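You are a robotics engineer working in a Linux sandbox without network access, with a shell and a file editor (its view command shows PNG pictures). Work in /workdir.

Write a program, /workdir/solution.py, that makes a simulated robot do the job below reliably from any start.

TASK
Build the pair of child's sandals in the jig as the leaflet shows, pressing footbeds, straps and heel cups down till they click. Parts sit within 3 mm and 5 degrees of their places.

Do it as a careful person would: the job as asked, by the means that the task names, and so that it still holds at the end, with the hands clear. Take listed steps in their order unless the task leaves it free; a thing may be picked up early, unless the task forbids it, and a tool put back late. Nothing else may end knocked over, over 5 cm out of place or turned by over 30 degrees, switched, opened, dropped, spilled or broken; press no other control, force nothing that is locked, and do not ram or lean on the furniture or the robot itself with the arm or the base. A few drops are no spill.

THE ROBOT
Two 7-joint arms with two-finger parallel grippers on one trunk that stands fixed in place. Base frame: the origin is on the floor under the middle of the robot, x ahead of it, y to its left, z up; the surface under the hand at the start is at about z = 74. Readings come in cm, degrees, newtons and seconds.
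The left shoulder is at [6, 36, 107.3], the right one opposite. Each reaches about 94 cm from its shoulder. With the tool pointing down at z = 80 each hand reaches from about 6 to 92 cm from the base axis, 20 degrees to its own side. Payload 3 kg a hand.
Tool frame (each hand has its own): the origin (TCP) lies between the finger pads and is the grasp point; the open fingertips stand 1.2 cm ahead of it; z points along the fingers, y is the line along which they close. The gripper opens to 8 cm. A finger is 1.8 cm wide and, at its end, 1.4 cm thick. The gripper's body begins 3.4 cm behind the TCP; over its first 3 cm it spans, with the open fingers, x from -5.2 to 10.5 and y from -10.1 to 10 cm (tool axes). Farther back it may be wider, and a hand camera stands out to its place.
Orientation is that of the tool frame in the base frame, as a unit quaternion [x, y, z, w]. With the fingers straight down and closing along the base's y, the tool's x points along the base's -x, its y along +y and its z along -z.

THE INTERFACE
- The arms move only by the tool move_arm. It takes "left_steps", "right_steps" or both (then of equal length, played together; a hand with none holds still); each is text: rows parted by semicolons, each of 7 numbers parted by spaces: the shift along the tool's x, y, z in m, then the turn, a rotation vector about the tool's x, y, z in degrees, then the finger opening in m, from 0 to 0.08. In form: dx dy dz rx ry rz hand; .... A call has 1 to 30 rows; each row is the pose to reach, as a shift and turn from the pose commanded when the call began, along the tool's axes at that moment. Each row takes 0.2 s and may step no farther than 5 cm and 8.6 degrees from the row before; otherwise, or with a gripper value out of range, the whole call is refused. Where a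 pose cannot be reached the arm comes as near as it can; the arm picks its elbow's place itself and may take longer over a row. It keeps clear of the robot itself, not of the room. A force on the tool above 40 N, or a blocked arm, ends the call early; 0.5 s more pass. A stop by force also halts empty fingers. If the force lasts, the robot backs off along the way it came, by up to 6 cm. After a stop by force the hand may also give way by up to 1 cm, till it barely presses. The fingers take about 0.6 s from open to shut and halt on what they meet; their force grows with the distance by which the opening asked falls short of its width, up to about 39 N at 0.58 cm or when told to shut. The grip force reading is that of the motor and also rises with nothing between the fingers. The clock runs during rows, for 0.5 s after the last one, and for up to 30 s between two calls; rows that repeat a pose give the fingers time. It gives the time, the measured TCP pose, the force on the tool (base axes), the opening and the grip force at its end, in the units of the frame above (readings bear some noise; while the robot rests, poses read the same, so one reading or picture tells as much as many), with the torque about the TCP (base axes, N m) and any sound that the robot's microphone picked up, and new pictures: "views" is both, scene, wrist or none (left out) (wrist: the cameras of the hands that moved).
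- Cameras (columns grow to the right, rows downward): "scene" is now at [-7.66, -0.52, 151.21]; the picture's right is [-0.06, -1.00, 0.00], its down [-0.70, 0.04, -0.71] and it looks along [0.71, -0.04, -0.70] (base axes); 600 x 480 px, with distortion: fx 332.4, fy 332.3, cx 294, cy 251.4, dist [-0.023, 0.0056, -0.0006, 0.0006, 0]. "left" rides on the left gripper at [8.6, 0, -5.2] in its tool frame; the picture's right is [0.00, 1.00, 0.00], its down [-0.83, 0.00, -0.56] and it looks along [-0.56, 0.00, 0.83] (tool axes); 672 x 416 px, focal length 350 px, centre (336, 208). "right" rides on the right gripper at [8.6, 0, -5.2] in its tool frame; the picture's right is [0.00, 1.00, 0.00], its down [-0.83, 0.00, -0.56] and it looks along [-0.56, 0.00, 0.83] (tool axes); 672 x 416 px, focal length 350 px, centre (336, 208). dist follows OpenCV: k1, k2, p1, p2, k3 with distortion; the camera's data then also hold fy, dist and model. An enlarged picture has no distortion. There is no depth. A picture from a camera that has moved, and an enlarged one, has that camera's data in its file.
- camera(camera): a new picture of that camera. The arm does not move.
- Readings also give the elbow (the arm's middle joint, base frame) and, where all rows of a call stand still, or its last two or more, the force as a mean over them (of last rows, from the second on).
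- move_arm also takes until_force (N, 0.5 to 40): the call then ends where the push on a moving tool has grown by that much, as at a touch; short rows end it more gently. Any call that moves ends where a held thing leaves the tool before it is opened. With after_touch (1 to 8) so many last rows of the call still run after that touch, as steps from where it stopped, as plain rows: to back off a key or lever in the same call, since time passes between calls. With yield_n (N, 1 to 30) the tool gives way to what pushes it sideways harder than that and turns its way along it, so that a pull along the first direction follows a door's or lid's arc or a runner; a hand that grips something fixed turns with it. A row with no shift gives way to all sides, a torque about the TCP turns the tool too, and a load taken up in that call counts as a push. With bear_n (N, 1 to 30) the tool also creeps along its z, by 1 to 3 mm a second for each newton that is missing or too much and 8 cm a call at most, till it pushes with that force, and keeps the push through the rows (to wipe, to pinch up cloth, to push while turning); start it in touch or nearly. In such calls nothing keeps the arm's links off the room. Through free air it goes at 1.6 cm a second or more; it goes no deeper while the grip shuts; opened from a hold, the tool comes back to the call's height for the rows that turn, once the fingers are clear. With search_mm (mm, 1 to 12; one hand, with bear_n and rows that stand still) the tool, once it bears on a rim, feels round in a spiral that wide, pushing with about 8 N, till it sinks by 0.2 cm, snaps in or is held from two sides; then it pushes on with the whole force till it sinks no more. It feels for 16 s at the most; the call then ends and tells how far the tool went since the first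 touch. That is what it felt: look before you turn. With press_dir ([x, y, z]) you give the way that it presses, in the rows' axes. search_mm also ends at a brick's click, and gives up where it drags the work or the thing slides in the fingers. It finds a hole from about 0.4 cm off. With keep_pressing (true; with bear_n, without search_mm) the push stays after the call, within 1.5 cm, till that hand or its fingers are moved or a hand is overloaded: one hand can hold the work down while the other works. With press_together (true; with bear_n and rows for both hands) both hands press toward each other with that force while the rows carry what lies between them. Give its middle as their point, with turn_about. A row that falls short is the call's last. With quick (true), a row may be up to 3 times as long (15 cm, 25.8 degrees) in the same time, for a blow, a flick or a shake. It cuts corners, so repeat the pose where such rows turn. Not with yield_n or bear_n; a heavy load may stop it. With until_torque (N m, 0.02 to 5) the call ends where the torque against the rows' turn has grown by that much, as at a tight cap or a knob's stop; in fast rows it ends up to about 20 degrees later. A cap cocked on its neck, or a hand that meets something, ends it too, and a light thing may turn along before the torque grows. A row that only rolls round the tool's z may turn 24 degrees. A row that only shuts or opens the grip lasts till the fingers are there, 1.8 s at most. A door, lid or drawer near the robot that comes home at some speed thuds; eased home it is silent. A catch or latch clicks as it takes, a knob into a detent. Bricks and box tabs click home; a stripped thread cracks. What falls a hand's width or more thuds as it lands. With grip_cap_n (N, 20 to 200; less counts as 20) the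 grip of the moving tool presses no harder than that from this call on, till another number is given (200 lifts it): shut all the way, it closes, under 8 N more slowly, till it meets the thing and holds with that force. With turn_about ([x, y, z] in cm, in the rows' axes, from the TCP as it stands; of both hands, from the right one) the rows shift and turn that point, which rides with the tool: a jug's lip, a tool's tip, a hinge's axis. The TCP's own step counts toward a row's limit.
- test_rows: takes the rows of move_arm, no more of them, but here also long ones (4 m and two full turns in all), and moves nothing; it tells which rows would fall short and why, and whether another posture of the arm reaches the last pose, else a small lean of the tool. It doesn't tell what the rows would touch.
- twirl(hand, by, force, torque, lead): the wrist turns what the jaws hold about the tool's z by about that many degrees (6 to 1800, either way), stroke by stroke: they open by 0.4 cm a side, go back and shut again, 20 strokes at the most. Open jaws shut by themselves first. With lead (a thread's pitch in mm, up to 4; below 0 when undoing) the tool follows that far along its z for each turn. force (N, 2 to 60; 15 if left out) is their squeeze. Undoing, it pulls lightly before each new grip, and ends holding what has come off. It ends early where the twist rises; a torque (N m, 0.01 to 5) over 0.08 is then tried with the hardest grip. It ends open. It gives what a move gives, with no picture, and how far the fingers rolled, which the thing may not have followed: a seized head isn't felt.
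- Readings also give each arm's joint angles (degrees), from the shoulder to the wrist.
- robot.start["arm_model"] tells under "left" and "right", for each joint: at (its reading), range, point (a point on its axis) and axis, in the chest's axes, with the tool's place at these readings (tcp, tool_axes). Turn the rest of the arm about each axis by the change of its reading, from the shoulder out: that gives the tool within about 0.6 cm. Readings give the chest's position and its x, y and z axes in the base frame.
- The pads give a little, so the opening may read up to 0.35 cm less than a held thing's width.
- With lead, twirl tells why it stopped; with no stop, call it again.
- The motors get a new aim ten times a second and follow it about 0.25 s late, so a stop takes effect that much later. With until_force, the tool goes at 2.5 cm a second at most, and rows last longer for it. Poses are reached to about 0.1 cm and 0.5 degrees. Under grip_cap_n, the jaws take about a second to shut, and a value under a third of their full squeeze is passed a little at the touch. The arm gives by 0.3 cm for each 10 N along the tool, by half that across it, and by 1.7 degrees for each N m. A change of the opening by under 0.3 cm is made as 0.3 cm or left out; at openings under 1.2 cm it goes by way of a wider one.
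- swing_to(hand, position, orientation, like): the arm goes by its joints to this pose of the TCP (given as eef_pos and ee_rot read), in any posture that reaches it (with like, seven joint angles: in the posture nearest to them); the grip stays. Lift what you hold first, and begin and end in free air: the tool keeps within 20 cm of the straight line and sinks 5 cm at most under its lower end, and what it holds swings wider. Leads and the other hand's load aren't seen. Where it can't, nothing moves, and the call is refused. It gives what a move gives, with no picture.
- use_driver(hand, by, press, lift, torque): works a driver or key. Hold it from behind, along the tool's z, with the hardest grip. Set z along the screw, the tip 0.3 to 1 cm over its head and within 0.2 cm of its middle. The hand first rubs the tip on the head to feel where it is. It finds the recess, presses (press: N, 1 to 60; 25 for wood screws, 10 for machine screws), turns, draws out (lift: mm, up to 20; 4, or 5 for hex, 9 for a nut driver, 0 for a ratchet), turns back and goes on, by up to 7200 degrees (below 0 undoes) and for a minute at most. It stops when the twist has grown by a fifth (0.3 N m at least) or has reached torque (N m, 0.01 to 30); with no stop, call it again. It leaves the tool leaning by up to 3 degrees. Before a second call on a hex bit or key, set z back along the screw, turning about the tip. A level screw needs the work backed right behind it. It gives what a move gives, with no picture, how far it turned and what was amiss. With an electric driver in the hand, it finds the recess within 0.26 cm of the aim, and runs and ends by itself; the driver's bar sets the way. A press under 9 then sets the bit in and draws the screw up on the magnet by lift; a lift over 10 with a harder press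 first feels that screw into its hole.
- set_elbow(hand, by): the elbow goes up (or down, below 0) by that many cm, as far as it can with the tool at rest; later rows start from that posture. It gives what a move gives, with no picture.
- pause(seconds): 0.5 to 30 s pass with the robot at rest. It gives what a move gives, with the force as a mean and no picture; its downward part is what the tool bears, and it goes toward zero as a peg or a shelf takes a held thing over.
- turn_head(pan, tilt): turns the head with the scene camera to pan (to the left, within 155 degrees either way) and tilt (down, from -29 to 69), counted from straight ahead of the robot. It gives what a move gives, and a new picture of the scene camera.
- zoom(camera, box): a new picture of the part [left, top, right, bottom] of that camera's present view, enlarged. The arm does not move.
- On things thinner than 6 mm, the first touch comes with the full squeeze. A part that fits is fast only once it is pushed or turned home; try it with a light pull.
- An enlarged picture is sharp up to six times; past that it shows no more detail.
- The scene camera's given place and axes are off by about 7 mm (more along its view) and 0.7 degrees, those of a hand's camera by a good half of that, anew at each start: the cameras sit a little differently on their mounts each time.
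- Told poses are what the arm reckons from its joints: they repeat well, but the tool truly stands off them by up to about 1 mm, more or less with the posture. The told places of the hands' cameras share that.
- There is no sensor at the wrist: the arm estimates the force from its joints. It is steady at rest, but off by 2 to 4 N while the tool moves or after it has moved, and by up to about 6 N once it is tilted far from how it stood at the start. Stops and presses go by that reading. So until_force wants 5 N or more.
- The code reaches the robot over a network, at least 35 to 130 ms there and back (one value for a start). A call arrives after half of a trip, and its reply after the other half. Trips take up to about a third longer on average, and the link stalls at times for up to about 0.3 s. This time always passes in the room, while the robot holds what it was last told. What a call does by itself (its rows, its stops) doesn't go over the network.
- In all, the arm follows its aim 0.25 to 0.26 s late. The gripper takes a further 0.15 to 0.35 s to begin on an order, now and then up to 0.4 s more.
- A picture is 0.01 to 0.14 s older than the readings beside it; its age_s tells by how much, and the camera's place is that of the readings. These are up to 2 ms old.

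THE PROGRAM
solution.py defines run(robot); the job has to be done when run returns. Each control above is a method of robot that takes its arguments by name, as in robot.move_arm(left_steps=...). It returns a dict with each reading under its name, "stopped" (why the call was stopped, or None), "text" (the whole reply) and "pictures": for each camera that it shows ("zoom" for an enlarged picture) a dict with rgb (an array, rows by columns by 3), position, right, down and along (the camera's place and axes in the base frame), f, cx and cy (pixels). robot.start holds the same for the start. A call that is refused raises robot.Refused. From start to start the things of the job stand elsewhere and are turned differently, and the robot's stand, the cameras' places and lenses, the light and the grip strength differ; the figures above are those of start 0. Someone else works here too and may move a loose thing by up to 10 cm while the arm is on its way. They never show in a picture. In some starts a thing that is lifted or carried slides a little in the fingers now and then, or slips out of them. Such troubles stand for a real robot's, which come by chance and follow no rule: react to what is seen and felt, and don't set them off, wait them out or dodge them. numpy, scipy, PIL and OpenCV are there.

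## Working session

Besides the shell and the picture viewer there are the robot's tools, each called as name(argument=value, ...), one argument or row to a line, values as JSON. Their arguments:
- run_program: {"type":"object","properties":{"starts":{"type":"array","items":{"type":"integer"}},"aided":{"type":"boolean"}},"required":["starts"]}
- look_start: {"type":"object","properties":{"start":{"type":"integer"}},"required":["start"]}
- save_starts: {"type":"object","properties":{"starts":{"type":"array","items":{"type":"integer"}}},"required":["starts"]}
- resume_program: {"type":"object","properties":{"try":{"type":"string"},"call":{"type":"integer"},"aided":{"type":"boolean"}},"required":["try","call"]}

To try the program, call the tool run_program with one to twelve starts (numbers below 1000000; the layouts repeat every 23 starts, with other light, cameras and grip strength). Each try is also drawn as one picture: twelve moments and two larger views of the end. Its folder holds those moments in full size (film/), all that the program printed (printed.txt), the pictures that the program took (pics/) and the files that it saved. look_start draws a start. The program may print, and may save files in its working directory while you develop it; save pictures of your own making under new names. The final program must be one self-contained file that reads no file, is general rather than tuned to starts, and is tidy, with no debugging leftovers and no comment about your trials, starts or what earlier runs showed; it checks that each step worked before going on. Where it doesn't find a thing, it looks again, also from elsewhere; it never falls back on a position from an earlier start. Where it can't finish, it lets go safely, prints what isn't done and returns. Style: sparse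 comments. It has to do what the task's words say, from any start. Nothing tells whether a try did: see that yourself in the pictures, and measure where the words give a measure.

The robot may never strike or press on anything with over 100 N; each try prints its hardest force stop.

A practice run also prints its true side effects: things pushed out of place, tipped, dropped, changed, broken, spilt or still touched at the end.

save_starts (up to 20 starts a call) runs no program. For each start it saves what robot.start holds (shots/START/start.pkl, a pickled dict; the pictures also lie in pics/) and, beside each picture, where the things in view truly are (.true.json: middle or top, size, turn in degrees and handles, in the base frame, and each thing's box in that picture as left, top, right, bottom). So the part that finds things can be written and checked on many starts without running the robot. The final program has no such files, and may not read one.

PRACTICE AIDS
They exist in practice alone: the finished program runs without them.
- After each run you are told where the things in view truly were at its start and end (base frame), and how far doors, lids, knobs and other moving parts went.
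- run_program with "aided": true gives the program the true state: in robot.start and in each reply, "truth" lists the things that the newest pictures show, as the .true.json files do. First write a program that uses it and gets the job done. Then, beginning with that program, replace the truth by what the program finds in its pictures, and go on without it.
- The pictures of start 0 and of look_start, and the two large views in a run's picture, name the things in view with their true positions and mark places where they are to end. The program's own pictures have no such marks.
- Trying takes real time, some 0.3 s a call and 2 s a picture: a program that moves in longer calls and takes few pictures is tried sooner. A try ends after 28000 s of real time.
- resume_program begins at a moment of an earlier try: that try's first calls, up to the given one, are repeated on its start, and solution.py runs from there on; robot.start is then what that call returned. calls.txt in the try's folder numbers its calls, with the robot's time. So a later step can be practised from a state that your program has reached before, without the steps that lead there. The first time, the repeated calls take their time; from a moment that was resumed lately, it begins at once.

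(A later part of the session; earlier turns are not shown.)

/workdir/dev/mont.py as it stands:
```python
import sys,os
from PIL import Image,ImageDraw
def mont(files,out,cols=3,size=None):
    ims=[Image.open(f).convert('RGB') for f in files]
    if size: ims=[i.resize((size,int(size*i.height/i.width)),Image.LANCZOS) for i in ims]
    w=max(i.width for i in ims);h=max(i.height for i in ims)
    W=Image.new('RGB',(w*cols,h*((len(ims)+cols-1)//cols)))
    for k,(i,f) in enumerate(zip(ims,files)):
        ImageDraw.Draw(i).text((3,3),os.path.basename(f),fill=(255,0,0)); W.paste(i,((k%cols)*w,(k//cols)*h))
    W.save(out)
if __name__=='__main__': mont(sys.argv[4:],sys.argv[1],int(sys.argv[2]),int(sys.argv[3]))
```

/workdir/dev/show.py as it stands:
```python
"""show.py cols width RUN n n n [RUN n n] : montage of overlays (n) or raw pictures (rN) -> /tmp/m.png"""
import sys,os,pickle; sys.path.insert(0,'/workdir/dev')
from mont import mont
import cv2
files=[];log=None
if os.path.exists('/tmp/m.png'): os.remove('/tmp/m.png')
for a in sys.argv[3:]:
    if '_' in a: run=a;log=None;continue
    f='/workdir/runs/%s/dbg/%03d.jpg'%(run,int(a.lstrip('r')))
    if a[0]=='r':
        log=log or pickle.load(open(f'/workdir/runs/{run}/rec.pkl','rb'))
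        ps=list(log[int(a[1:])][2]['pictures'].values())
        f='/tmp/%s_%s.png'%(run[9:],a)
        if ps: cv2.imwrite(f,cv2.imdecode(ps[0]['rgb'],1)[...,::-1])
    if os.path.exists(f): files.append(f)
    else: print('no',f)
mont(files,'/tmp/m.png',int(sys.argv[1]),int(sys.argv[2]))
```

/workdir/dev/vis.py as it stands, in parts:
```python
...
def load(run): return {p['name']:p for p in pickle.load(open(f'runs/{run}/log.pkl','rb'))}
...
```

```bash
cd /workdir
cut -c1-200 runs/036_start52/log.txt | sed -n '/DROP left outsole/,/PLAN heel pad/p' | head -100
```

```text
DROP left outsole [71.65, 7.48, 77.51] 51
TROUBLE test drop 54
EXAMINED left outsole [71.3, 7.73, 74.5] 3 right outsole [71.4, 7.77, 75.04, -17.88, -2.41, -2.52] 0.79 69
DRAG right outsole [72.22, 5.01, 76.99] [-0.5, 0.87, 0.0]
EXAMINED left outsole [70.74, 10.07, 74.5] 3 left outsole [70.26, 10.54, 74.47, -8.61, -0.18, 2.24] 0.99 107
DRAG left outsole [69.85, 7.82, 75.89] [-0.94, 0.34, 0.0]
     [111] stopped in row 12 (left hand): force
EXAMINED left outsole [68.26, 13.06, 74.5] 3 left outsole [68.53, 11.38, 74.0, 0.09, 0.01, 2.76] 1.0 121
DRAG left outsole [68.15, 8.48, 74.98] [-0.94, 0.34, 0.0]
     [127] stopped in row 12 (right hand): force
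EXAMINED left outsole [61.74, 19.12, 74.5] 3 right outsole [63.13, 18.46, 73.97, 0.52, -0.0, 10.22] 1.0 138
EXAMINED left outsole [68.59, 11.06, 74.5] 3 left outsole [65.55, 12.47, 73.99, 0.06, 0.08, 2.14] 1.0 148
DRAG left outsole [65.14, 9.58, 74.98] [-0.94, 0.34, 0.0]
     [153] stopped in row 10 (right hand): force
EXAMINED left outsole [61.22, 23.16, 74.5] 2 right outsole [62.44, 19.83, 73.96, 0.58, -0.16, 8.93] 1.0 164
EXAMINED left outsole [61.47, 11.68, 78.53] 2 left outsole [62.51, 13.92, 77.32, 15.34, -24.03, 4.34] 0.41 174
PLAN left outsole 1 4.03 True left [-1.47, 1.49, 5.0, -0.0] 7.23 174
RIGHTING 28.26 0.0 True
TROUBLE the left outsole is not where it was 177
DRAG left outsole [62.16, 10.72, 74.98] [-0.5, 0.87, 0.0]
TROUBLE the fingertips have no room 181
EXAMINED left outsole [61.47, 11.66, 78.65] 2 left outsole [64.0, 13.89, 77.74, 12.77, -6.4, 6.21] 0.37 192
EXAMINED left outsole [50.03, 12.38, 74.5] 2 204
EXAMINED left outsole [48.0, 19.45, 75.5] 1 212
     [226] the left forearm leant on something, up to 36 N | stopped in row 18 (left hand): the arm was blocked (forearm on something outside); the commanded pose is now the measured one
EXAMINED left outsole [61.46, 11.67, 78.41] 2 left outsole [64.63, 13.9, 78.07, 25.73, 4.48, 4.23] 0.36 226
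     [237] the left forearm leant on something, up to 37 N | hardest press of base, trunk or arm so far: 37 N | stopped in row 19 (left hand): the arm was blocked (forearm on something outside); the c
EXAMINED left outsole [61.46, 11.61, 78.77] 2 left outsole [64.37, 13.9, 77.83, 22.26, -0.32, 5.05] 0.36 237
     [238] the left forearm leant on something, up to 25 N | hardest press of base, trunk or arm so far: 37 N | stopped in row 4 (left hand): the arm was blocked; the commanded pose is now the measure
TROUBLE stopped in row 4 (left hand): the arm was blocked 238
     [239] the left forearm leant on something, up to 4 N | hardest press of base, trunk or arm so far: 37 N
     [240] hardest press of base, trunk or arm so far: 37 N
     [241] hardest press of base, trunk or arm so far: 37 N
     [242] hardest press of base, trunk or arm so far: 37 N
     [244] hardest press of base, trunk or arm so far: 37 N
     [247] hardest press of base, trunk or arm so far: 37 N
     [248] hardest press of base, trunk or arm so far: 37 N
     [250] hardest press of base, trunk or arm so far: 37 N
     [251] hardest press of base, trunk or arm so far: 37 N
     [253] the left forearm leant on something, up to 34 N | hardest press of base, trunk or arm so far: 37 N | stopped in row 19 (left hand): the arm was blocked (forearm on something outside); the c
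EXAMINED left outsole [61.49, 11.63, 78.56] 2 left outsole [62.54, 13.9, 77.27, 13.42, -23.38, 4.36] 0.39 253
     [255] hardest press of base, trunk or arm so far: 37 N
     [257] hardest press of base, trunk or arm so far: 37 N
     [258] hardest press of base, trunk or arm so far: 37 N
     [260] the left forearm leant on something, up to 32 N | hardest press of base, trunk or arm so far: 37 N | stopped in row 17 (left hand): the arm was blocked (forearm on something outside); the c
EXAMINED left outsole [47.67, 18.98, 75.5] 1 260
     [261] hardest press of base, trunk or arm so far: 37 N
     [262] hardest press of base, trunk or arm so far: 37 N
     [264] hardest press of base, trunk or arm so far: 37 N
     [266] hardest press of base, trunk or arm so far: 37 N
     [268] hardest press of base, trunk or arm so far: 37 N
     [269] hardest press of base, trunk or arm so far: 37 N
     [271] hardest press of base, trunk or arm so far: 37 N
     [272] hardest press of base, trunk or arm so far: 37 N
     [274] the left forearm leant on something, up to 17 N | hardest press of base, trunk or arm so far: 37 N | stopped in row 17 (left hand): the arm was blocked (forearm on something outside); the c
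EXAMINED left outsole [61.48, 11.66, 78.51] 2 left outsole [63.98, 13.91, 77.72, 14.83, -6.24, 5.97] 0.34 274
     [276] hardest press of base, trunk or arm so far: 37 N
     [279] hardest press of base, trunk or arm so far: 37 N
     [280] hardest press of base, trunk or arm so far: 37 N
     [282] hardest press of base, trunk or arm so far: 37 N
     [283] hardest press of base, trunk or arm so far: 37 N
     [285] the left forearm leant on something, up to 29 N | hardest press of base, trunk or arm so far: 37 N | stopped in row 18 (left hand): the arm was blocked (forearm on something outside); the c
EXAMINED left outsole [61.5, 11.67, 78.57] 2 left outsole [63.26, 13.9, 77.29, 6.33, -14.8, 5.2] 0.38 285
     [286] the left forearm leant on something, up to 22 N | hardest press of base, trunk or arm so far: 37 N | stopped in row 2 (left hand): the arm was blocked; the commanded pose is now the measure
TROUBLE stopped in row 2 (left hand): the arm was blocked 286
     [287] hardest press of base, trunk or arm so far: 37 N
     [288] hardest press of base, trunk or arm so far: 37 N
     [289] hardest press of base, trunk or arm so far: 37 N
     [290] hardest press of base, trunk or arm so far: 37 N
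     [292] hardest press of base, trunk or arm so far: 37 N
     [295] hardest press of base, trunk or arm so far: 37 N
     [296] hardest press of base, trunk or arm so far: 37 N
     [298] hardest press of base, trunk or arm so far: 37 N
     [299] hardest press of base, trunk or arm so far: 37 N
     [301] the left forearm leant on something, up to 23 N | hardest press of base, trunk or arm so far: 37 N | stopped in row 18 (left hand): the arm was blocked (forearm on something outside); the c
EXAMINED left outsole [61.47, 11.66, 78.8] 2 left outsole [63.99, 13.9, 77.74, 11.18, -6.25, 6.19] 0.35 301
     [303] hardest press of base, trunk or arm so far: 37 N
     [304] hardest press of base, trunk or arm so far: 37 N
     [306] hardest press of base, trunk or arm so far: 37 N
     [307] hardest press of base, trunk or arm so far: 37 N
     [309] the left forearm leant on something, up to 24 N | hardest press of base, trunk or arm so far: 37 N | stopped in row 17 (left hand): the arm was blocked; the commanded pose is now the measur
EXAMINED left outsole [48.06, 19.74, 75.5] 1 309
     [310] hardest press of base, trunk or arm so far: 37 N
     [311] hardest press of base, trunk or arm so far: 37 N
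     [313] hardest press of base, trunk or arm so far: 37 N
     [315] hardest press of base, trunk or arm so far: 37 N
     [317] hardest press of base, trunk or arm so far: 37 N
     [318] hardest press of base, trunk or arm so far: 37 N
     [320] hardest press of base, trunk or arm so far: 37 N
     [321] hardest press of base, trunk or arm so far: 37 N
     [323] the left forearm leant on something, up to 46 N | hardest press of base, trunk or arm so far: 44 N | stopped in row 19 (left hand): the arm was blocked (forearm on something outside); the c
EXAMINED left outsole [61.47, 11.63, 78.63] 2 left outsole [63.99, 13.89, 77.69, 19.45, -5.8, 5.5] 0.34 323
     [325] hardest press of base, trunk or arm so far: 44 N
     [328] hardest press of base, trunk or arm so far: 44 N
     [329] hardest press of base, trunk or arm so far: 44 N
     [331] hardest press of base, trunk or arm so far: 44 N
     [332] hardest press of base, trunk or arm so far: 44 N
     [334] the left forearm leant on something, up to 12 N | hardest press of base, trunk or arm so far: 44 N | stopped in row 17 (left hand): the arm was blocked (forearm on something outside); the c
EXAMINED left outsole [61.51, 11.69, 78.41] 2 left outsole [63.42, 13.9, 77.34, 7.19, -12.65, 5.18] 0.38 334
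     [335] the left forearm leant on something, up to 34 N | hardest press of base, trunk or arm so far: 44 N | stopped in row 2 (left hand): the arm was blocked; the commanded pose is now the measure
```

```bash
cd /workdir && grep -c "leant" runs/0[23]*/log.txt | grep -v ":0"; cat > dev/elbow.py <<'E'
import sys,pickle,numpy as np
log=pickle.load(open(f'/workdir/runs/{sys.argv[1]}/rec.pkl','rb'))
for i in range(int(sys.argv[2]),int(sys.argv[3])+1):
    n,k,r=log[i]
    if 'left_elbow' in r:
        for s in 'left','right':
            if s+'_steps' in k or k.get('hand')==s: print(i,n,s,r[s+'_eef_pos'],'elbow',r[s+'_elbow'],r[s+'_joint angles'],(r.get('stopped') or '')[:60])
E
python3 dev/elbow.py 036_start52 186 262
```

```text
runs/020_start14/log.txt:4
runs/036_start52/log.txt:54
186 move_arm left [60.06, 14.2, 92.3] elbow [19.58, 29.81, 136.3] [28.3, 12.7, -6.9, 134.8, -10.2, 11.0, -161.5] 
188 move_arm left [61.52, 9.88, 91.56] elbow [19.2, 21.8, 133.6] [61.3, 23.5, -35.7, 120.1, 13.0, 32.0, -14.3] 
189 move_arm left [62.16, 8.01, 91.3] elbow [18.29, 16.91, 130.8] [72.8, 33.1, -48.1, 112.2, 25.0, 43.1, 44.3] 
191 move_arm left [58.03, 17.11, 94.93] elbow [16.91, 29.32, 137.3] [52.4, 9.5, -33.3, 129.6, 16.8, 37.4, -51.2] 
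193 set_elbow left [58.03, 17.1, 94.93] elbow [16.91, 29.32, 137.3] [52.4, 9.5, -33.3, 129.6, 16.8, 37.4, -51.2] 
194 move_arm left [60.03, 25.03, 99.99] elbow [15.71, 31.9, 138.2] [57.3, 5.6, -46.2, 125.7, 4.9, 47.4, 7.9] 
196 set_elbow left [60.03, 25.01, 99.99] elbow [15.71, 31.9, 138.2] [57.3, 5.6, -46.2, 125.7, 4.9, 47.4, 7.9] 
197 move_arm left [60.04, 15.95, 93.42] elbow [18.02, 28.82, 136.8] [44.3, 11.4, -23.0, 134.4, 4.5, 16.6, -144.7] 
198 move_arm left [60.01, 14.27, 92.25] elbow [18.9, 28.09, 136.2] [41.8, 13.4, -19.2, 135.2, 1.0, 10.3, -169.8] 
200 move_arm left [53.39, 11.47, 91.58] elbow [13.49, 23.39, 136.51] [87.8, 15.9, -57.8, 136.7, 13.9, 26.5, -12.9] 
201 move_arm left [50.66, 10.42, 91.28] elbow [9.9, 19.4, 135.1] [103.9, 23.8, -71.0, 135.8, 26.6, 35.6, 45.2] 
203 move_arm left [52.71, 19.2, 91.28] elbow [14.91, 29.49, 138.01] [72.6, 7.1, -52.4, 141.3, 21.4, 29.9, -55.4] 
205 set_elbow left [52.7, 19.2, 91.29] elbow [14.91, 29.49, 138.01] [72.6, 7.1, -52.4, 141.3, 21.4, 29.9, -55.4] 
206 move_arm left [53.33, 14.46, 92.86] elbow [14.59, 30.2, 138.31] [65.3, 4.7, -40.7, 146.9, -5.5, 8.1, -163.5] 
208 move_arm left [45.64, 15.69, 92.07] elbow [12.1, 35.79, 139.38] [69.2, -6.5, -43.4, 152.5, -25.4, 24.9, 13.8] 
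209 move_arm left [42.49, 16.22, 91.79] elbow [10.7, 36.6, 139.59] [59.9, -9.2, -31.9, 154.7, -23.6, 31.0, 78.8] 
211 move_arm left [44.76, 24.99, 91.75] elbow [10.99, 46.5, 137.79] [74.7, -22.1, -66.6, 157.5, -29.2, 29.8, -25.4] 
213 move_arm left [59.99, 38.98, 95.98] elbow [17.69, 43.9, 136.7] [114.5, -15.6, -116.5, 126.8, -18.8, 47.6, 10.2] 
214 move_arm right [59.97, -31.96, 100.02] elbow [15.6, -35.8, 138.51] [-19.2, 2.6, 23.6, 127.5, -1.6, 47.2, 5.5] 
216 move_arm right [58.16, -4.03, 100.0] elbow [21.71, -31.69, 135.6] [-2.4, 16.9, 36.6, 111.7, -14.4, 53.0, 41.3] 
218 move_arm right [60.0, -39.06, 95.98] elbow [18.01, -38.2, 137.6] [-24.9, 7.6, 21.8, 127.2, -3.8, 45.8, -0.5] 
219 set_elbow left [59.99, 38.95, 95.99] elbow [17.8, 41.1, 137.29] [127.3, -11.0, -129.8, 127.2, -11.4, 46.3, 5.0] 
220 move_arm left [59.98, 18.05, 92.86] elbow [22.8, 43.91, 134.09] [131.1, -26.1, -115.0, 131.5, -55.1, 27.5, -105.6] 
221 move_arm left [60.04, 14.21, 92.28] elbow [24.78, 43.69, 132.89] [136.4, -29.9, -116.4, 129.2, -66.7, 28.0, -123.3] 
223 move_arm left [61.46, 9.79, 91.56] elbow [28.3, 40.11, 130.81] [151.5, -34.8, -121.7, 116.6, -52.8, 45.7, 28.0] 
224 move_arm left [62.11, 8.04, 91.28] elbow [30.19, 39.11, 129.0] [156.1, -39.2, -122.3, 109.8, -50.6, 54.2, 91.2] 
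226 move_arm left [58.31, 16.49, 94.46] elbow [25.7, 51.61, 128.13] [122.7, -46.6, -98.3, 125.2, -55.5, 53.5, 2.8] stopped in row 18 (left hand): the arm was blocked (forearm 
227 set_elbow left [58.32, 16.5, 94.47] elbow [20.2, 36.8, 136.71] [150.5, -13.8, -130.8, 129.2, -10.1, 35.7, -26.4] 
228 move_arm left [51.96, 36.03, 100.03] elbow [8.19, 28.6, 139.0] [129.2, 17.1, -129.5, 142.7, 18.5, 46.7, -13.6] 
230 set_elbow left [51.97, 36.04, 100.0] elbow [8.09, 31.8, 139.6] [145.5, 13.2, -145.6, 143.0, 10.7, 45.4, -7.9] 
231 move_arm left [58.74, 17.63, 93.41] elbow [20.1, 38.28, 136.7] [143.3, -14.5, -126.9, 135.9, -37.6, 19.7, -115.6] 
232 move_arm left [59.92, 14.27, 92.19] elbow [23.71, 40.29, 134.39] [144.6, -23.3, -125.5, 130.4, -58.0, 22.6, -128.1] 
234 move_arm left [61.5, 9.88, 91.43] elbow [28.41, 40.21, 130.71] [151.4, -35.0, -121.8, 116.6, -52.5, 45.7, 27.6] 
235 move_arm left [62.17, 8.02, 91.17] elbow [30.31, 38.9, 128.98] [156.8, -39.2, -122.8, 109.4, -50.5, 54.6, 91.2] 
237 move_arm left [57.87, 16.22, 95.11] elbow [24.99, 50.7, 129.49] [122.3, -43.4, -98.1, 126.0, -51.8, 52.0, -2.7] stopped in row 19 (left hand): the arm was blocked (forearm 
238 move_arm left [58.1, 18.28, 95.24] elbow [24.1, 51.19, 129.8] [119.6, -42.5, -97.7, 126.5, -50.3, 52.2, -0.1] stopped in row 4 (left hand): the arm was blocked; the comma
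239 move_arm left [58.11, 18.27, 95.25] elbow [24.1, 51.19, 129.8] [119.7, -42.5, -97.7, 126.4, -50.3, 52.2, -0.1] 
240 move_arm left [58.11, 18.27, 95.25] elbow [24.1, 51.19, 129.8] [119.7, -42.5, -97.7, 126.4, -50.3, 52.2, -0.1] 
241 move_arm right [60.02, -39.01, 95.99] elbow [18.0, -38.2, 137.6] [-24.7, 7.6, 21.7, 127.2, -3.8, 45.8, -0.4] 
242 move_arm right [60.02, -39.01, 95.99] elbow [18.0, -38.2, 137.6] [-24.7, 7.6, 21.7, 127.2, -3.8, 45.8, -0.4] 
243 set_elbow left [58.07, 18.29, 95.29] elbow [18.81, 36.21, 137.3] [151.0, -10.5, -132.9, 130.1, -5.1, 37.3, -30.1] 
244 move_arm left [59.96, 25.03, 99.99] elbow [16.71, 36.72, 138.1] [137.5, -6.6, -125.1, 125.6, -8.6, 47.8, 17.5] 
246 set_elbow left [59.96, 25.02, 99.99] elbow [16.71, 36.72, 138.1] [137.5, -6.6, -125.0, 125.7, -8.5, 47.8, 17.5] 
247 move_arm left [59.99, 15.84, 93.51] elbow [22.8, 41.99, 134.59] [136.4, -23.9, -117.7, 130.5, -51.3, 27.1, -105.4] 
248 move_arm left [60.01, 14.14, 92.36] elbow [24.51, 42.6, 133.42] [138.6, -27.8, -118.8, 129.4, -63.2, 26.4, -125.2] 
250 move_arm left [61.61, 9.82, 91.5] elbow [28.5, 40.3, 130.51] [151.3, -35.5, -121.4, 116.2, -53.0, 46.1, 28.1] 
251 move_arm left [62.2, 8.06, 91.22] elbow [30.41, 39.11, 128.8] [156.2, -39.7, -122.1, 109.3, -50.9, 55.0, 91.4] 
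253 move_arm left [58.16, 16.22, 94.88] elbow [25.3, 50.6, 129.19] [123.1, -43.8, -98.8, 125.4, -52.4, 52.1, -0.8] stopped in row 19 (left hand): the arm was blocked (forearm 
254 set_elbow left [58.15, 16.19, 94.87] elbow [19.92, 36.7, 136.8] [149.9, -13.4, -129.8, 129.1, -9.7, 36.4, -28.6] 
255 move_arm left [53.3, 14.34, 92.78] elbow [19.29, 40.83, 136.68] [126.3, -17.5, -107.1, 141.8, -60.3, 19.5, -124.0] 
257 move_arm left [45.41, 15.29, 92.11] elbow [13.01, 37.41, 139.2] [85.1, -9.1, -59.4, 151.9, -32.5, 26.6, 19.3] 
258 move_arm left [42.16, 15.71, 91.83] elbow [11.71, 38.22, 139.4] [75.1, -11.3, -46.9, 154.4, -29.4, 32.4, 83.6] 
260 move_arm left [44.12, 23.68, 91.73] elbow [11.81, 48.81, 136.81] [80.4, -26.4, -71.2, 157.1, -39.3, 32.5, -6.8] stopped in row 17 (left hand): the arm was blocked (forearm 
261 move_arm left [60.02, 39.01, 96.05] elbow [17.69, 46.01, 136.11] [109.3, -19.5, -110.7, 126.3, -24.3, 49.3, 13.8] 
262 move_arm right [60.02, -31.95, 100.02] elbow [15.58, -35.91, 138.48] [-20.3, 2.7, 24.7, 127.4, -1.9, 47.4, 5.9] 
```

View /workdir/runs/036_start52/film.png

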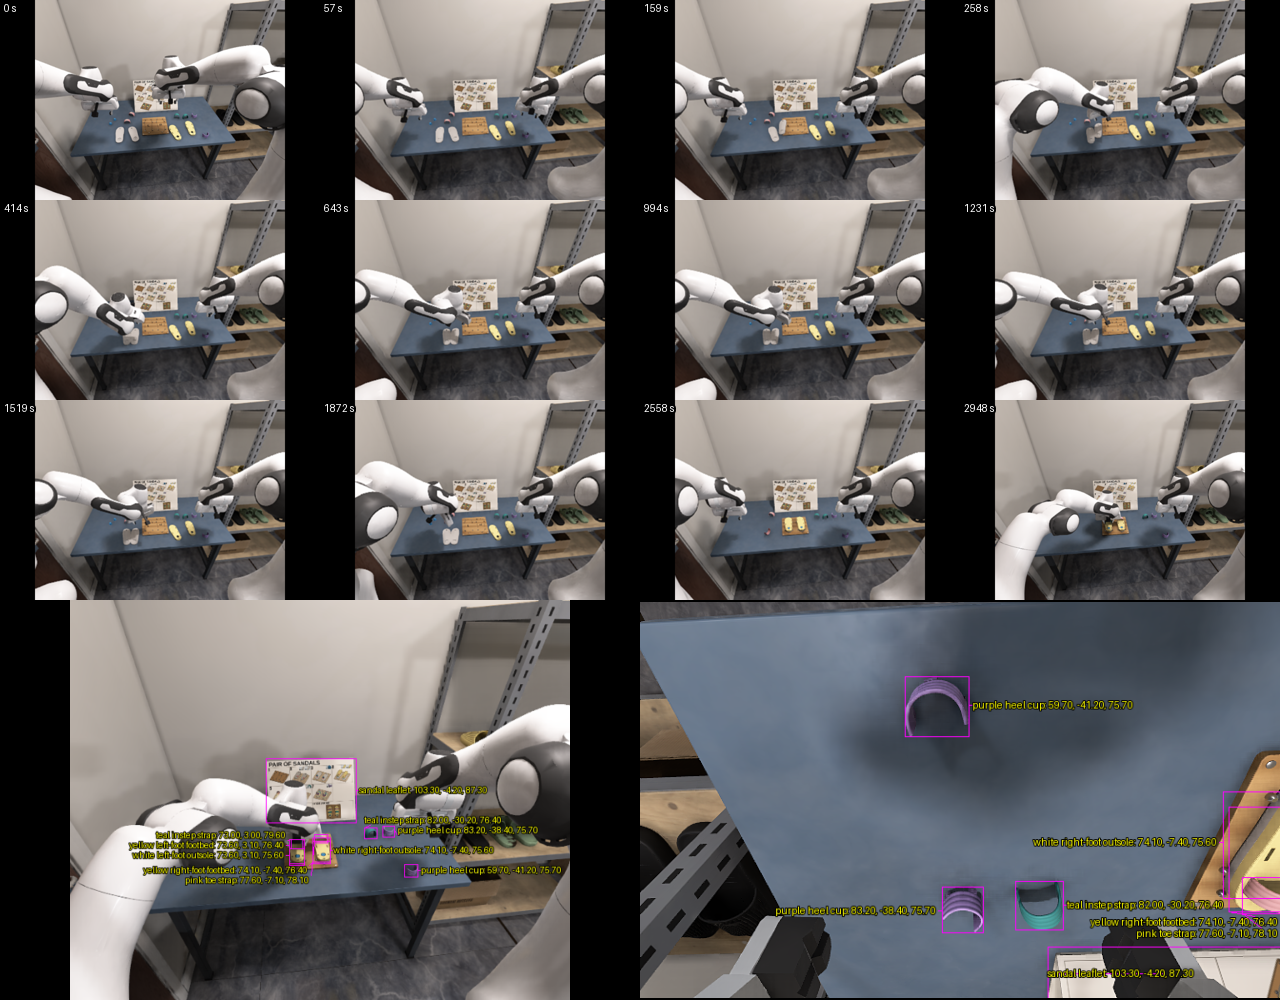

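```bash
cd /workdir && cat > dev/elbows.py <<'E'
import sys,pickle,glob,numpy as np
for g in sys.argv[1:]:
  for d in sorted(glob.glob('/workdir/runs/'+g)):
    try: log=pickle.load(open(d+'/rec.pkl','rb'))
    except Exception: continue
    rs=[r for _,_,r in log if 'left_elbow' in r]; out=d.split('/')[-1]
    for s,k in ('left',1),('right',-1):
        e=np.array([r[s+'_elbow'] for r in rs]); j=np.array([r[s+'_joint angles'] for r in rs])
        out+=' | %s y<=%.0f j2>=%.0f |j3|<=%.0f |j1|<=%.0f n_set %d'%(s,(k*e[:,1]).max(),j[:,1].min(),abs(j[:,2]).max(),abs(j[:,0]).max(),sum(n=='set_elbow' and a['hand']==s for n,a,_ in log))
    print(out,flush=True)
E
python3 dev/elbows.py '020_start14' '023*' '024*' '025*' '033*' '036*'; python3 - <<'E'
import pickle
s=pickle.load(open('/workdir/shots/0/start.pkl','rb')); print(s['arm_model']['left'])
E
```

```text
020_start14 | left y<=40 j2>=-4 |j3|<=65 |j1|<=110 n_set 7 | right y<=48 j2>=-9 |j3|<=54 |j1|<=70 n_set 7
023_start17 | left y<=39 j2>=-14 |j3|<=31 |j1|<=38 n_set 0 | right y<=45 j2>=3 |j3|<=51 |j1|<=46 n_set 6
023_start18 | left y<=37 j2>=2 |j3|<=31 |j1|<=42 n_set 0 | right y<=47 j2>=-13 |j3|<=72 |j1|<=73 n_set 7
023_start19 | left y<=38 j2>=-5 |j3|<=28 |j1|<=50 n_set 2 | right y<=41 j2>=-8 |j3|<=48 |j1|<=55 n_set 6
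023_start20 | left y<=37 j2>=-22 |j3|<=33 |j1|<=45 n_set 1 | right y<=48 j2>=3 |j3|<=74 |j1|<=75 n_set 5
023_start21 | left y<=37 j2>=-17 |j3|<=59 |j1|<=67 n_set 5 | right y<=43 j2>=-5 |j3|<=62 |j1|<=64 n_set 4
023_start22 | left y<=39 j2>=-8 |j3|<=48 |j1|<=47 n_set 7 | right y<=40 j2>=3 |j3|<=42 |j1|<=43 n_set 4
024_start23 | left y<=39 j2>=-2 |j3|<=40 |j1|<=38 n_set 4 | right y<=42 j2>=3 |j3|<=56 |j1|<=45 n_set 6
024_start24 | left y<=39 j2>=-12 |j3|<=32 |j1|<=40 n_set 1 | right y<=45 j2>=2 |j3|<=45 |j1|<=50 n_set 6
024_start25 | left y<=40 j2>=-13 |j3|<=34 |j1|<=35 n_set 1 | right y<=45 j2>=-4 |j3|<=41 |j1|<=40 n_set 5
024_start26 | left y<=41 j2>=0 |j3|<=35 |j1|<=34 n_set 1 | right y<=39 j2>=-2 |j3|<=37 |j1|<=41 n_set 4
024_start27 | left y<=39 j2>=-10 |j3|<=32 |j1|<=39 n_set 2 | right y<=40 j2>=3 |j3|<=44 |j1|<=46 n_set 7
024_start34 | left y<=37 j2>=-5 |j3|<=44 |j1|<=44 n_set 4 | right y<=43 j2>=3 |j3|<=62 |j1|<=64 n_set 6
025_start28 | left y<=36 j2>=-1 |j3|<=32 |j1|<=39 n_set 1 | right y<=47 j2>=-5 |j3|<=72 |j1|<=73 n_set 5
025_start29 | left y<=38 j2>=-21 |j3|<=35 |j1|<=43 n_set 1 | right y<=40 j2>=3 |j3|<=41 |j1|<=41 n_set 6
025_start30 | left y<=37 j2>=-24 |j3|<=62 |j1|<=70 n_set 5 | right y<=44 j2>=-5 |j3|<=63 |j1|<=65 n_set 8
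025_start31 | left y<=41 j2>=-11 |j3|<=56 |j1|<=58 n_set 7 | right y<=40 j2>=-10 |j3|<=46 |j1|<=56 n_set 7
025_start32 | left y<=38 j2>=2 |j3|<=30 |j1|<=40 n_set 1 | right y<=41 j2>=-19 |j3|<=48 |j1|<=51 n_set 6
025_start33 | left y<=37 j2>=-6 |j3|<=34 |j1|<=44 n_set 1 | right y<=48 j2>=3 |j3|<=73 |j1|<=74 n_set 4
025_start35 | left y<=39 j2>=-10 |j3|<=32 |j1|<=38 n_set 1 | right y<=44 j2>=3 |j3|<=58 |j1|<=47 n_set 6
025_start36 | left y<=37 j2>=4 |j3|<=32 |j1|<=41 n_set 1 | right y<=45 j2>=-3 |j3|<=66 |j1|<=68 n_set 6
025_start37 | left y<=38 j2>=-10 |j3|<=32 |j1|<=41 n_set 2 | right y<=44 j2>=1 |j3|<=44 |j1|<=45 n_set 5
025_start38 | left y<=41 j2>=-8 |j3|<=30 |j1|<=40 n_set 0 | right y<=41 j2>=-5 |j3|<=47 |j1|<=49 n_set 7
033_start45 | left y<=39 j2>=-24 |j3|<=48 |j1|<=90 n_set 6 | right y<=49 j2>=-22 |j3|<=74 |j1|<=75 n_set 3
033_start46 | left y<=37 j2>=-3 |j3|<=42 |j1|<=51 n_set 4 | right y<=40 j2>=3 |j3|<=43 |j1|<=54 n_set 7
033_start47 | left y<=39 j2>=-3 |j3|<=48 |j1|<=72 n_set 5 | right y<=40 j2>=-10 |j3|<=49 |j1|<=61 n_set 10
033_start48 | left y<=44 j2>=-17 |j3|<=74 |j1|<=87 n_set 42 | right y<=44 j2>=-12 |j3|<=47 |j1|<=59 n_set 15
033_start49 | left y<=45 j2>=-24 |j3|<=32 |j1|<=35 n_set 0 | right y<=41 j2>=-12 |j3|<=47 |j1|<=42 n_set 21
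033_start50 | left y<=40 j2>=-5 |j3|<=36 |j1|<=44 n_set 4 | right y<=49 j2>=2 |j3|<=72 |j1|<=54 n_set 7
036_start51 | left y<=37 j2>=-13 |j3|<=34 |j1|<=40 n_set 5 | right y<=46 j2>=2 |j3|<=71 |j1|<=72 n_set 6
036_start52 | left y<=52 j2>=-48 |j3|<=161 |j1|<=163 n_set 78 | right y<=40 j2>=-12 |j3|<=42 |j1|<=40 n_set 7
036_start53 | left y<=38 j2>=-4 |j3|<=31 |j1|<=51 n_set 2 | right y<=53 j2>=-17 |j3|<=77 |j1|<=65 n_set 7
036_start54 | left y<=37 j2>=-19 |j3|<=48 |j1|<=71 n_set 1 | right y<=40 j2>=-1 |j3|<=42 |j1|<=75 n_set 8
036_start55 | left y<=40 j2>=-7 |j3|<=33 |j1|<=45 n_set 3 | right y<=40 j2>=-2 |j3|<=44 |j1|<=46 n_set 5
036_start56 | left y<=38 j2>=-8 |j3|<=34 |j1|<=44 n_set 3 | right y<=42 j2>=-2 |j3|<=61 |j1|<=65 n_set 14
036_start57 | left y<=37 j2>=4 |j3|<=55 |j1|<=58 n_set 6 | right y<=46 j2>=-15 |j3|<=69 |j1|<=71 n_set 8
036_start58 | left y<=37 j2>=-18 |j3|<=73 |j1|<=82 n_set 23 | right y<=39 j2>=1 |j3|<=61 |j1|<=64 n_set 23
{'at': [0.52, -4.78, -0.14, 124.86, -0.02, 59.89, 0.37], 'range': [[-164.0, 164.0], [-99.0, 99.0], [-164.0, 164.0], [6.0, 174.0], [-164.0, 164.0], [-33.0, 179.0], [-209.0, 119.0]], 'point': [[6.0, 36.0, 0.0], [6.0, 36.0, 0.0], [3.37, 36.02, 31.49], [11.59, 35.97, 32.18], [48.95, 35.72, 20.07], [48.95, 35.72, 20.07], [57.75, 35.67, 9.37]], 'axis': [[0.0, 0.0, -1.0], [0.009, 1.0, 0.0], [0.0834, -0.0008, -0.9965], [0.0065, 1.0, -0.0002], [-0.8653, 0.0057, 0.5012], [0.0066, 1.0, 0.0], [-0.0004, 0.0, 1.0]], 'slides': [False, False, False, False, False, False, False], 'tcp': [57.76, 35.67, -0.63], 'tool_axes': [[-1.0, 0.0002, -0.0004], [0.0002, 1.0, 0.0], [0.0004, 0.0, -1.0]]}
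```

```bash
cd /workdir && grep -n "leant" -B3 runs/020_start14/log.txt | cut -c1-220; python3 - <<'E'
import pickle,numpy as np
for run in '036_start53','025_start33','023_start20':
    log=pickle.load(open(f'/workdir/runs/{run}/rec.pkl','rb'))
    ids=[i for i,(_,_,r) in enumerate(log) if 'right_elbow' in r and r['right_elbow'][1]<-45.5]
    last=None
    for i in ids:
        r=log[i][2]
        if r['right_elbow']!=last: print(run,i,r['right_eef_pos'],r['right_elbow'],r['right_joint angles'])
        last=r['right_elbow']
E
```

```text
108-     [188] stops so far: 1, the hardest at 41 N
109-  grip 1 [-0.08, 0.0, -0.05, -0.0, 0.67, -0.2] 0.56 23.6 5.88 0.02 189
110-  sidelong [np.float64(0.5182291666666666), np.float64(0.36114583333333333), np.float64(0.04)] 32
111:     [190] the left wrist leant on something, up to 10 N | stops so far: 2, the hardest at 41 N | stopped in row 19 (left hand): the arm was blocked; the commanded pose is now the measured one
112-TROUBLE the left hand was stopped: stopped in row 19 (left hand): the arm was blocked; the commanded pose is now the measured one 190
113-     [191] stops so far: 2, the hardest at 41 N
114:     [192] the left wrist leant on something, up to 5 N | stops so far: 2, the hardest at 41 N
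--
126-sits heel pad -1 [-0.09, -0.04, -0.01, -0.15, 0.34, 0.24] 0.77
127-REVIEW []
128-PLAN right footbed -1 0.76 True right [-1.5, 1.45, 0.0, 180.0] 7.23 204
129:     [205] the left wrist leant on something, up to 5 N | stops so far: 2, the hardest at 41 N
--
155-     [228] stops so far: 2, the hardest at 41 N
156-sits right footbed -1 [-0.04, 0.02, -0.07, -0.06, -0.04, -0.14] 0.94
157-PLAN toe strap 1 5.2 True left [0.1, 2.54, 20.0, 0.0] 6.62 229
158:     [230] the left wrist leant on something, up to 7 N | stops so far: 2, the hardest at 41 N
036_start53 56 [59.52, -24.63, 89.05] [24.19, -53.4, 128.2] [-62.3, 45.3, 76.7, 138.0, 64.9, -8.3, -121.8]
036_start53 58 [59.49, -24.61, 89.07] [24.09, -53.29, 128.2] [-62.3, 45.2, 76.7, 138.0, 64.9, -8.2, -121.7]
025_start33 73 [59.99, -39.07, 96.02] [17.52, -47.6, 135.61] [-73.9, 22.4, 72.8, 126.4, -28.2, 49.9, -143.4]
025_start33 82 [60.0, -39.04, 96.02] [17.51, -47.49, 135.6] [-73.9, 22.4, 72.8, 126.3, -28.2, 49.9, -143.5]
023_start20 71 [60.0, -39.02, 96.03] [17.62, -48.29, 135.2] [-74.6, 24.1, 73.9, 125.8, -30.2, 51.3, -142.3]
```

```bash
cd /workdir && cut -c1-200 runs/036_start55/log.txt | sed -n '1,6p;/^PLAN left outsole/,/PLAN heel pad/p' | head -60; echo; cut -c1-200 runs/036_start54/log.txt | grep -B14 -A22 "not in the fingers"
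```

```text
jig [74.81, -12.11, 75.68, -0.13, -0.21, -3.48] 0.97
leaflet 639.0 [90.91, -8.07, 74.0, 0.0, 0.0, -10.48] [100.4, -9.83, 74.0]
calibrated right 6 [-0.19, -0.02, 0.82, 0.34, 0.18, -0.09, 75.16, -12.16, 74.86, -3.26] 0.69
calibrated left 6 [-0.0, -0.47, 0.45, 0.22, 0.3, 0.47, 75.16, -12.19, 74.81, -3.41] 0.69
leaflet 736.0 [89.94, -8.4, 74.04, 0.0, 0.0, -10.41] [99.43, -10.14, 74.04]
   . right outsole [69.6, 4.12, 75.03] -19.91 1.0
PLAN left outsole 1 2.07 True right [-1.55, 1.56, -10.0, -0.0] 7.23 39
pick left outsole right [67.44, 15.22, 74.08, 0.02, -0.0, -0.78] 1.0
  gripped [0.06, 0.05, -0.01, 0.49, -0.2, -2.77] 1.0 4.56 -0.03
  grip 1 [0.03, -0.01, -0.01, -0.02, -0.06, -1.18] 1.0 15.2 4.32 0.01 53
  base jig [0.05, 0.04, 0.05, 0.03, -0.03, 0.01] 0.94
  grip 1 [0.03, -0.0, -0.01, -0.02, -0.1, -0.38] 1.0 15.3 4.32 0.01 56
     [59] stopped in row 12 (right hand): force
  in [0.01, 0.0, 0.02, -0.13, -0.23, -0.16] [-1.1, -0.1, 2.4]
  base jig [-0.02, 0.03, 0.06, 0.04, 0.06, 0.09] 0.98
sits left outsole 1 [-0.08, -0.03, 0.08, 0.13, -0.07, -1.13] 0.99
PLAN right outsole -1 0.85 True right [-1.5, 1.42, 0.0, -0.0] 7.23 62
pick right outsole right [69.83, 4.19, 74.09, -0.03, -0.01, -19.89] 1.0
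  gripped [-0.0, 0.03, -0.01, 0.0, -0.12, -0.01] 1.0 4.32 -0.02
  grip 1 [0.01, 0.02, -0.0, 0.01, -0.04, 0.05] 0.95 14.2 4.28 0.01 75
  base jig [-0.0, 0.0, 0.0, 0.0, 0.0, 0.0] 0.0
TROUBLE the jig is not where it was 75
DROP right outsole [62.93, 9.73, 77.67] 78
EXAMINED right outsole [62.6, 9.87, 74.54] 3 right outsole [62.92, 9.9, 74.01, -0.18, -0.11, -2.64] 1.0 97
sits left outsole 1 [-0.08, -0.05, 0.06, 0.96, 0.1, -1.13] 0.99
AUDIT [] [(0, -1), (1, 1)]
PLAN right outsole -1 0.89 True right [-1.5, 1.42, 0.0, -0.0] 7.23 105
pick right outsole right [62.97, 9.91, 74.07, -0.05, 0.01, -2.54] 0.99
  gripped [-0.0, 0.03, -0.01, 0.0, -0.15, 0.14] 1.0 4.32 -0.01
  grip 1 [0.02, -0.02, 0.0, 0.02, 0.28, 0.27] 0.93 14.2 4.24 0.0 117
  base jig [-0.0, 0.0, 0.0, 0.0, 0.0, 0.0] 0.0
TROUBLE the jig is not where it was 117
  grip 1 [0.0, 0.03, -0.01, 0.02, -0.22, 0.05] 0.98 14.7 4.24 0.0 121
     [123] stopped in row 11 (right hand): force
sits left outsole 1 [-0.08, -0.06, 0.05, 0.85, 0.16, -1.11] 1.0
AUDIT [] [(0, -1), (1, 1)]
PLAN right outsole -1 0.9 True right [-1.5, 1.42, 0.0, 180.0] 7.23 137
pick right outsole right [61.89, 5.99, 74.09, -0.01, 0.05, -2.93] 0.9
  gripped [-0.04, -0.03, -0.03, 0.01, -0.1, -0.02] 0.88 4.4 -0.02
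  grip 1 [0.04, 0.02, 0.01, 0.02, 0.14, -0.18] 0.77 18.4 4.24 0.01 149
  base jig [0.03, -0.02, 0.02, -0.02, 0.01, 0.0] 0.99
  grip 1 [-0.03, -0.02, 0.02, -0.01, -0.11, -0.09] 0.8 19.1 4.24 0.01 152
     [155] stopped in row 12 (right hand): force
  in [0.03, -0.02, 0.02, -0.02, -0.07, 0.21] [-0.9, 2.4, 4.0]
  base jig [-0.07, -0.03, 0.02, 0.02, -0.01, -0.0] 0.98
sits right outsole -1 [0.06, -0.02, 0.06, 0.06, 0.13, 0.08] 0.94
PLAN heel pad 1 0.31 True left [0.03, 1.89, 5.0, -0.0] 3.4 158

  grip 1 [0.02, 0.02, 0.02, -0.03, -0.17, -0.05] 0.84 20.1 4.35 0.03 56
     [59] stopped in row 13 (left hand): force
  in [0.05, -0.08, 0.02, 0.08, 0.07, -0.23] [1.6, -1.2, 0.4]
  base jig [-0.01, 0.04, 0.01, 0.01, 0.02, -0.1] 0.92
sits left outsole 1 [-0.01, -0.09, 0.01, -0.11, 0.07, -0.05] 0.96
PLAN right outsole -1 7.99 True right [-2.5, 1.42, 0.0, 180.0] 6.25 62
pick right outsole right [68.34, 11.38, 74.09, -0.05, 0.01, 2.59] 0.94
  gripped [-0.12, -0.04, 0.02, 0.01, -0.05, -0.39] 0.94 4.58 -0.05
  grip 1 [-0.0, -0.0, 0.0, -0.0, -0.02, -0.15] 0.08 1.9 4.26 -0.01 76
  shifted [-0.21, -0.01, 0.06, 0.01, 5.05, -0.37] 0.45
  base jig [-0.04, -0.03, 0.04, -0.06, 0.02, 0.14] 0.93
  sidelong [np.float64(0.5782442748091603), np.float64(0.4398473282442748), np.float64(0.04)] 36
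  side [0.12, 0.06, 0.02, 0.07, -0.13, -0.09] 0.9
  grip 2 [-0.24, -0.01, 0.0, 0.3, 0.06, 0.25] 0.29 14.5 4.26 0.01 79
TROUBLE the right outsole is not in the fingers as it should be 79
  grip 1 [0.0, 0.01, 0.0, -0.0, 0.1, 0.36] 0.05 1.1 4.26 -0.01 85
  shifted [-0.23, 0.06, 0.01, -0.01, 5.63, -1.97] 0.4
     [86] stopped in row 24 (right hand): force
sits left outsole 1 [0.01, -0.13, 0.02, 0.58, 0.09, 0.04] 0.99
AUDIT [] [(0, -1), (1, 1)]
PLAN right outsole -1 0.89 True right [-1.5, 1.42, 0.0, 180.0] 7.23 101
pick right outsole right [60.1, 11.96, 74.1, 0.01, -0.0, 2.42] 0.92
  gripped [0.0, -0.05, 0.0, 0.0, -0.06, 0.06] 0.88 4.35 -0.02
DROP right outsole [74.92, -7.98, 77.61] 111
TROUBLE test drop 114
EXAMINED right outsole [74.44, -8.16, 74.9] 3 right outsole [74.76, -8.04, 75.4, 7.66, 1.87, 4.9] 0.99 131
sits left outsole 1 [0.01, -0.12, 0.01, 0.5, 0.12, 0.06] 0.99
AUDIT [] [(0, -1), (1, 1)]
PLAN right outsole -1 1.1 True right [-1.5, 1.42, 0.0, 180.0] 7.23 138
RIGHTING 7.89 0.0 True
pick right outsole right [74.75, -8.08, 75.44, 7.68, 2.03, 4.89] 0.89
  gripped [-0.02, -0.07, 0.03, 0.03, -0.12, -0.08] 0.82 4.64 -0.05
  grip 1 [0.02, 0.0, -0.04, 0.01, 0.35, -0.31] 0.79 20.2 4.35 0.02 150
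  base jig [-0.06, -0.07, 0.0, 0.03, -0.03, -0.0] 0.99
  grip 1 [-0.0, 0.0, 0.01, -0.03, 0.22, -0.14] 0.83 21.6 4.35 0.02 153
     [156] stopped in row 12 (right hand): force
  in [0.01, 0.01, 0.08, -0.1, 0.17, -0.02] [0.9, 0.2, 0.4]
```

```bash
cd /workdir && python3 dev/show.py 3 520 036_start55 53 r75 r117 && cp /tmp/m.png /tmp/m1.png && python3 dev/show.py 3 520 036_start54 76 79 85 && python3 -c "
import cv2,numpy as np
a,b=cv2.imread('/tmp/m1.png'),cv2.imread('/tmp/m.png'); cv2.imwrite('/tmp/m.png',np.vstack([a,b]))"; grep -c "base.*\] 0.0$" runs/02[3-6]*/log.txt runs/03*/log.txt | grep -v ":0"
```

```text
runs/036_start55/log.txt:2
```

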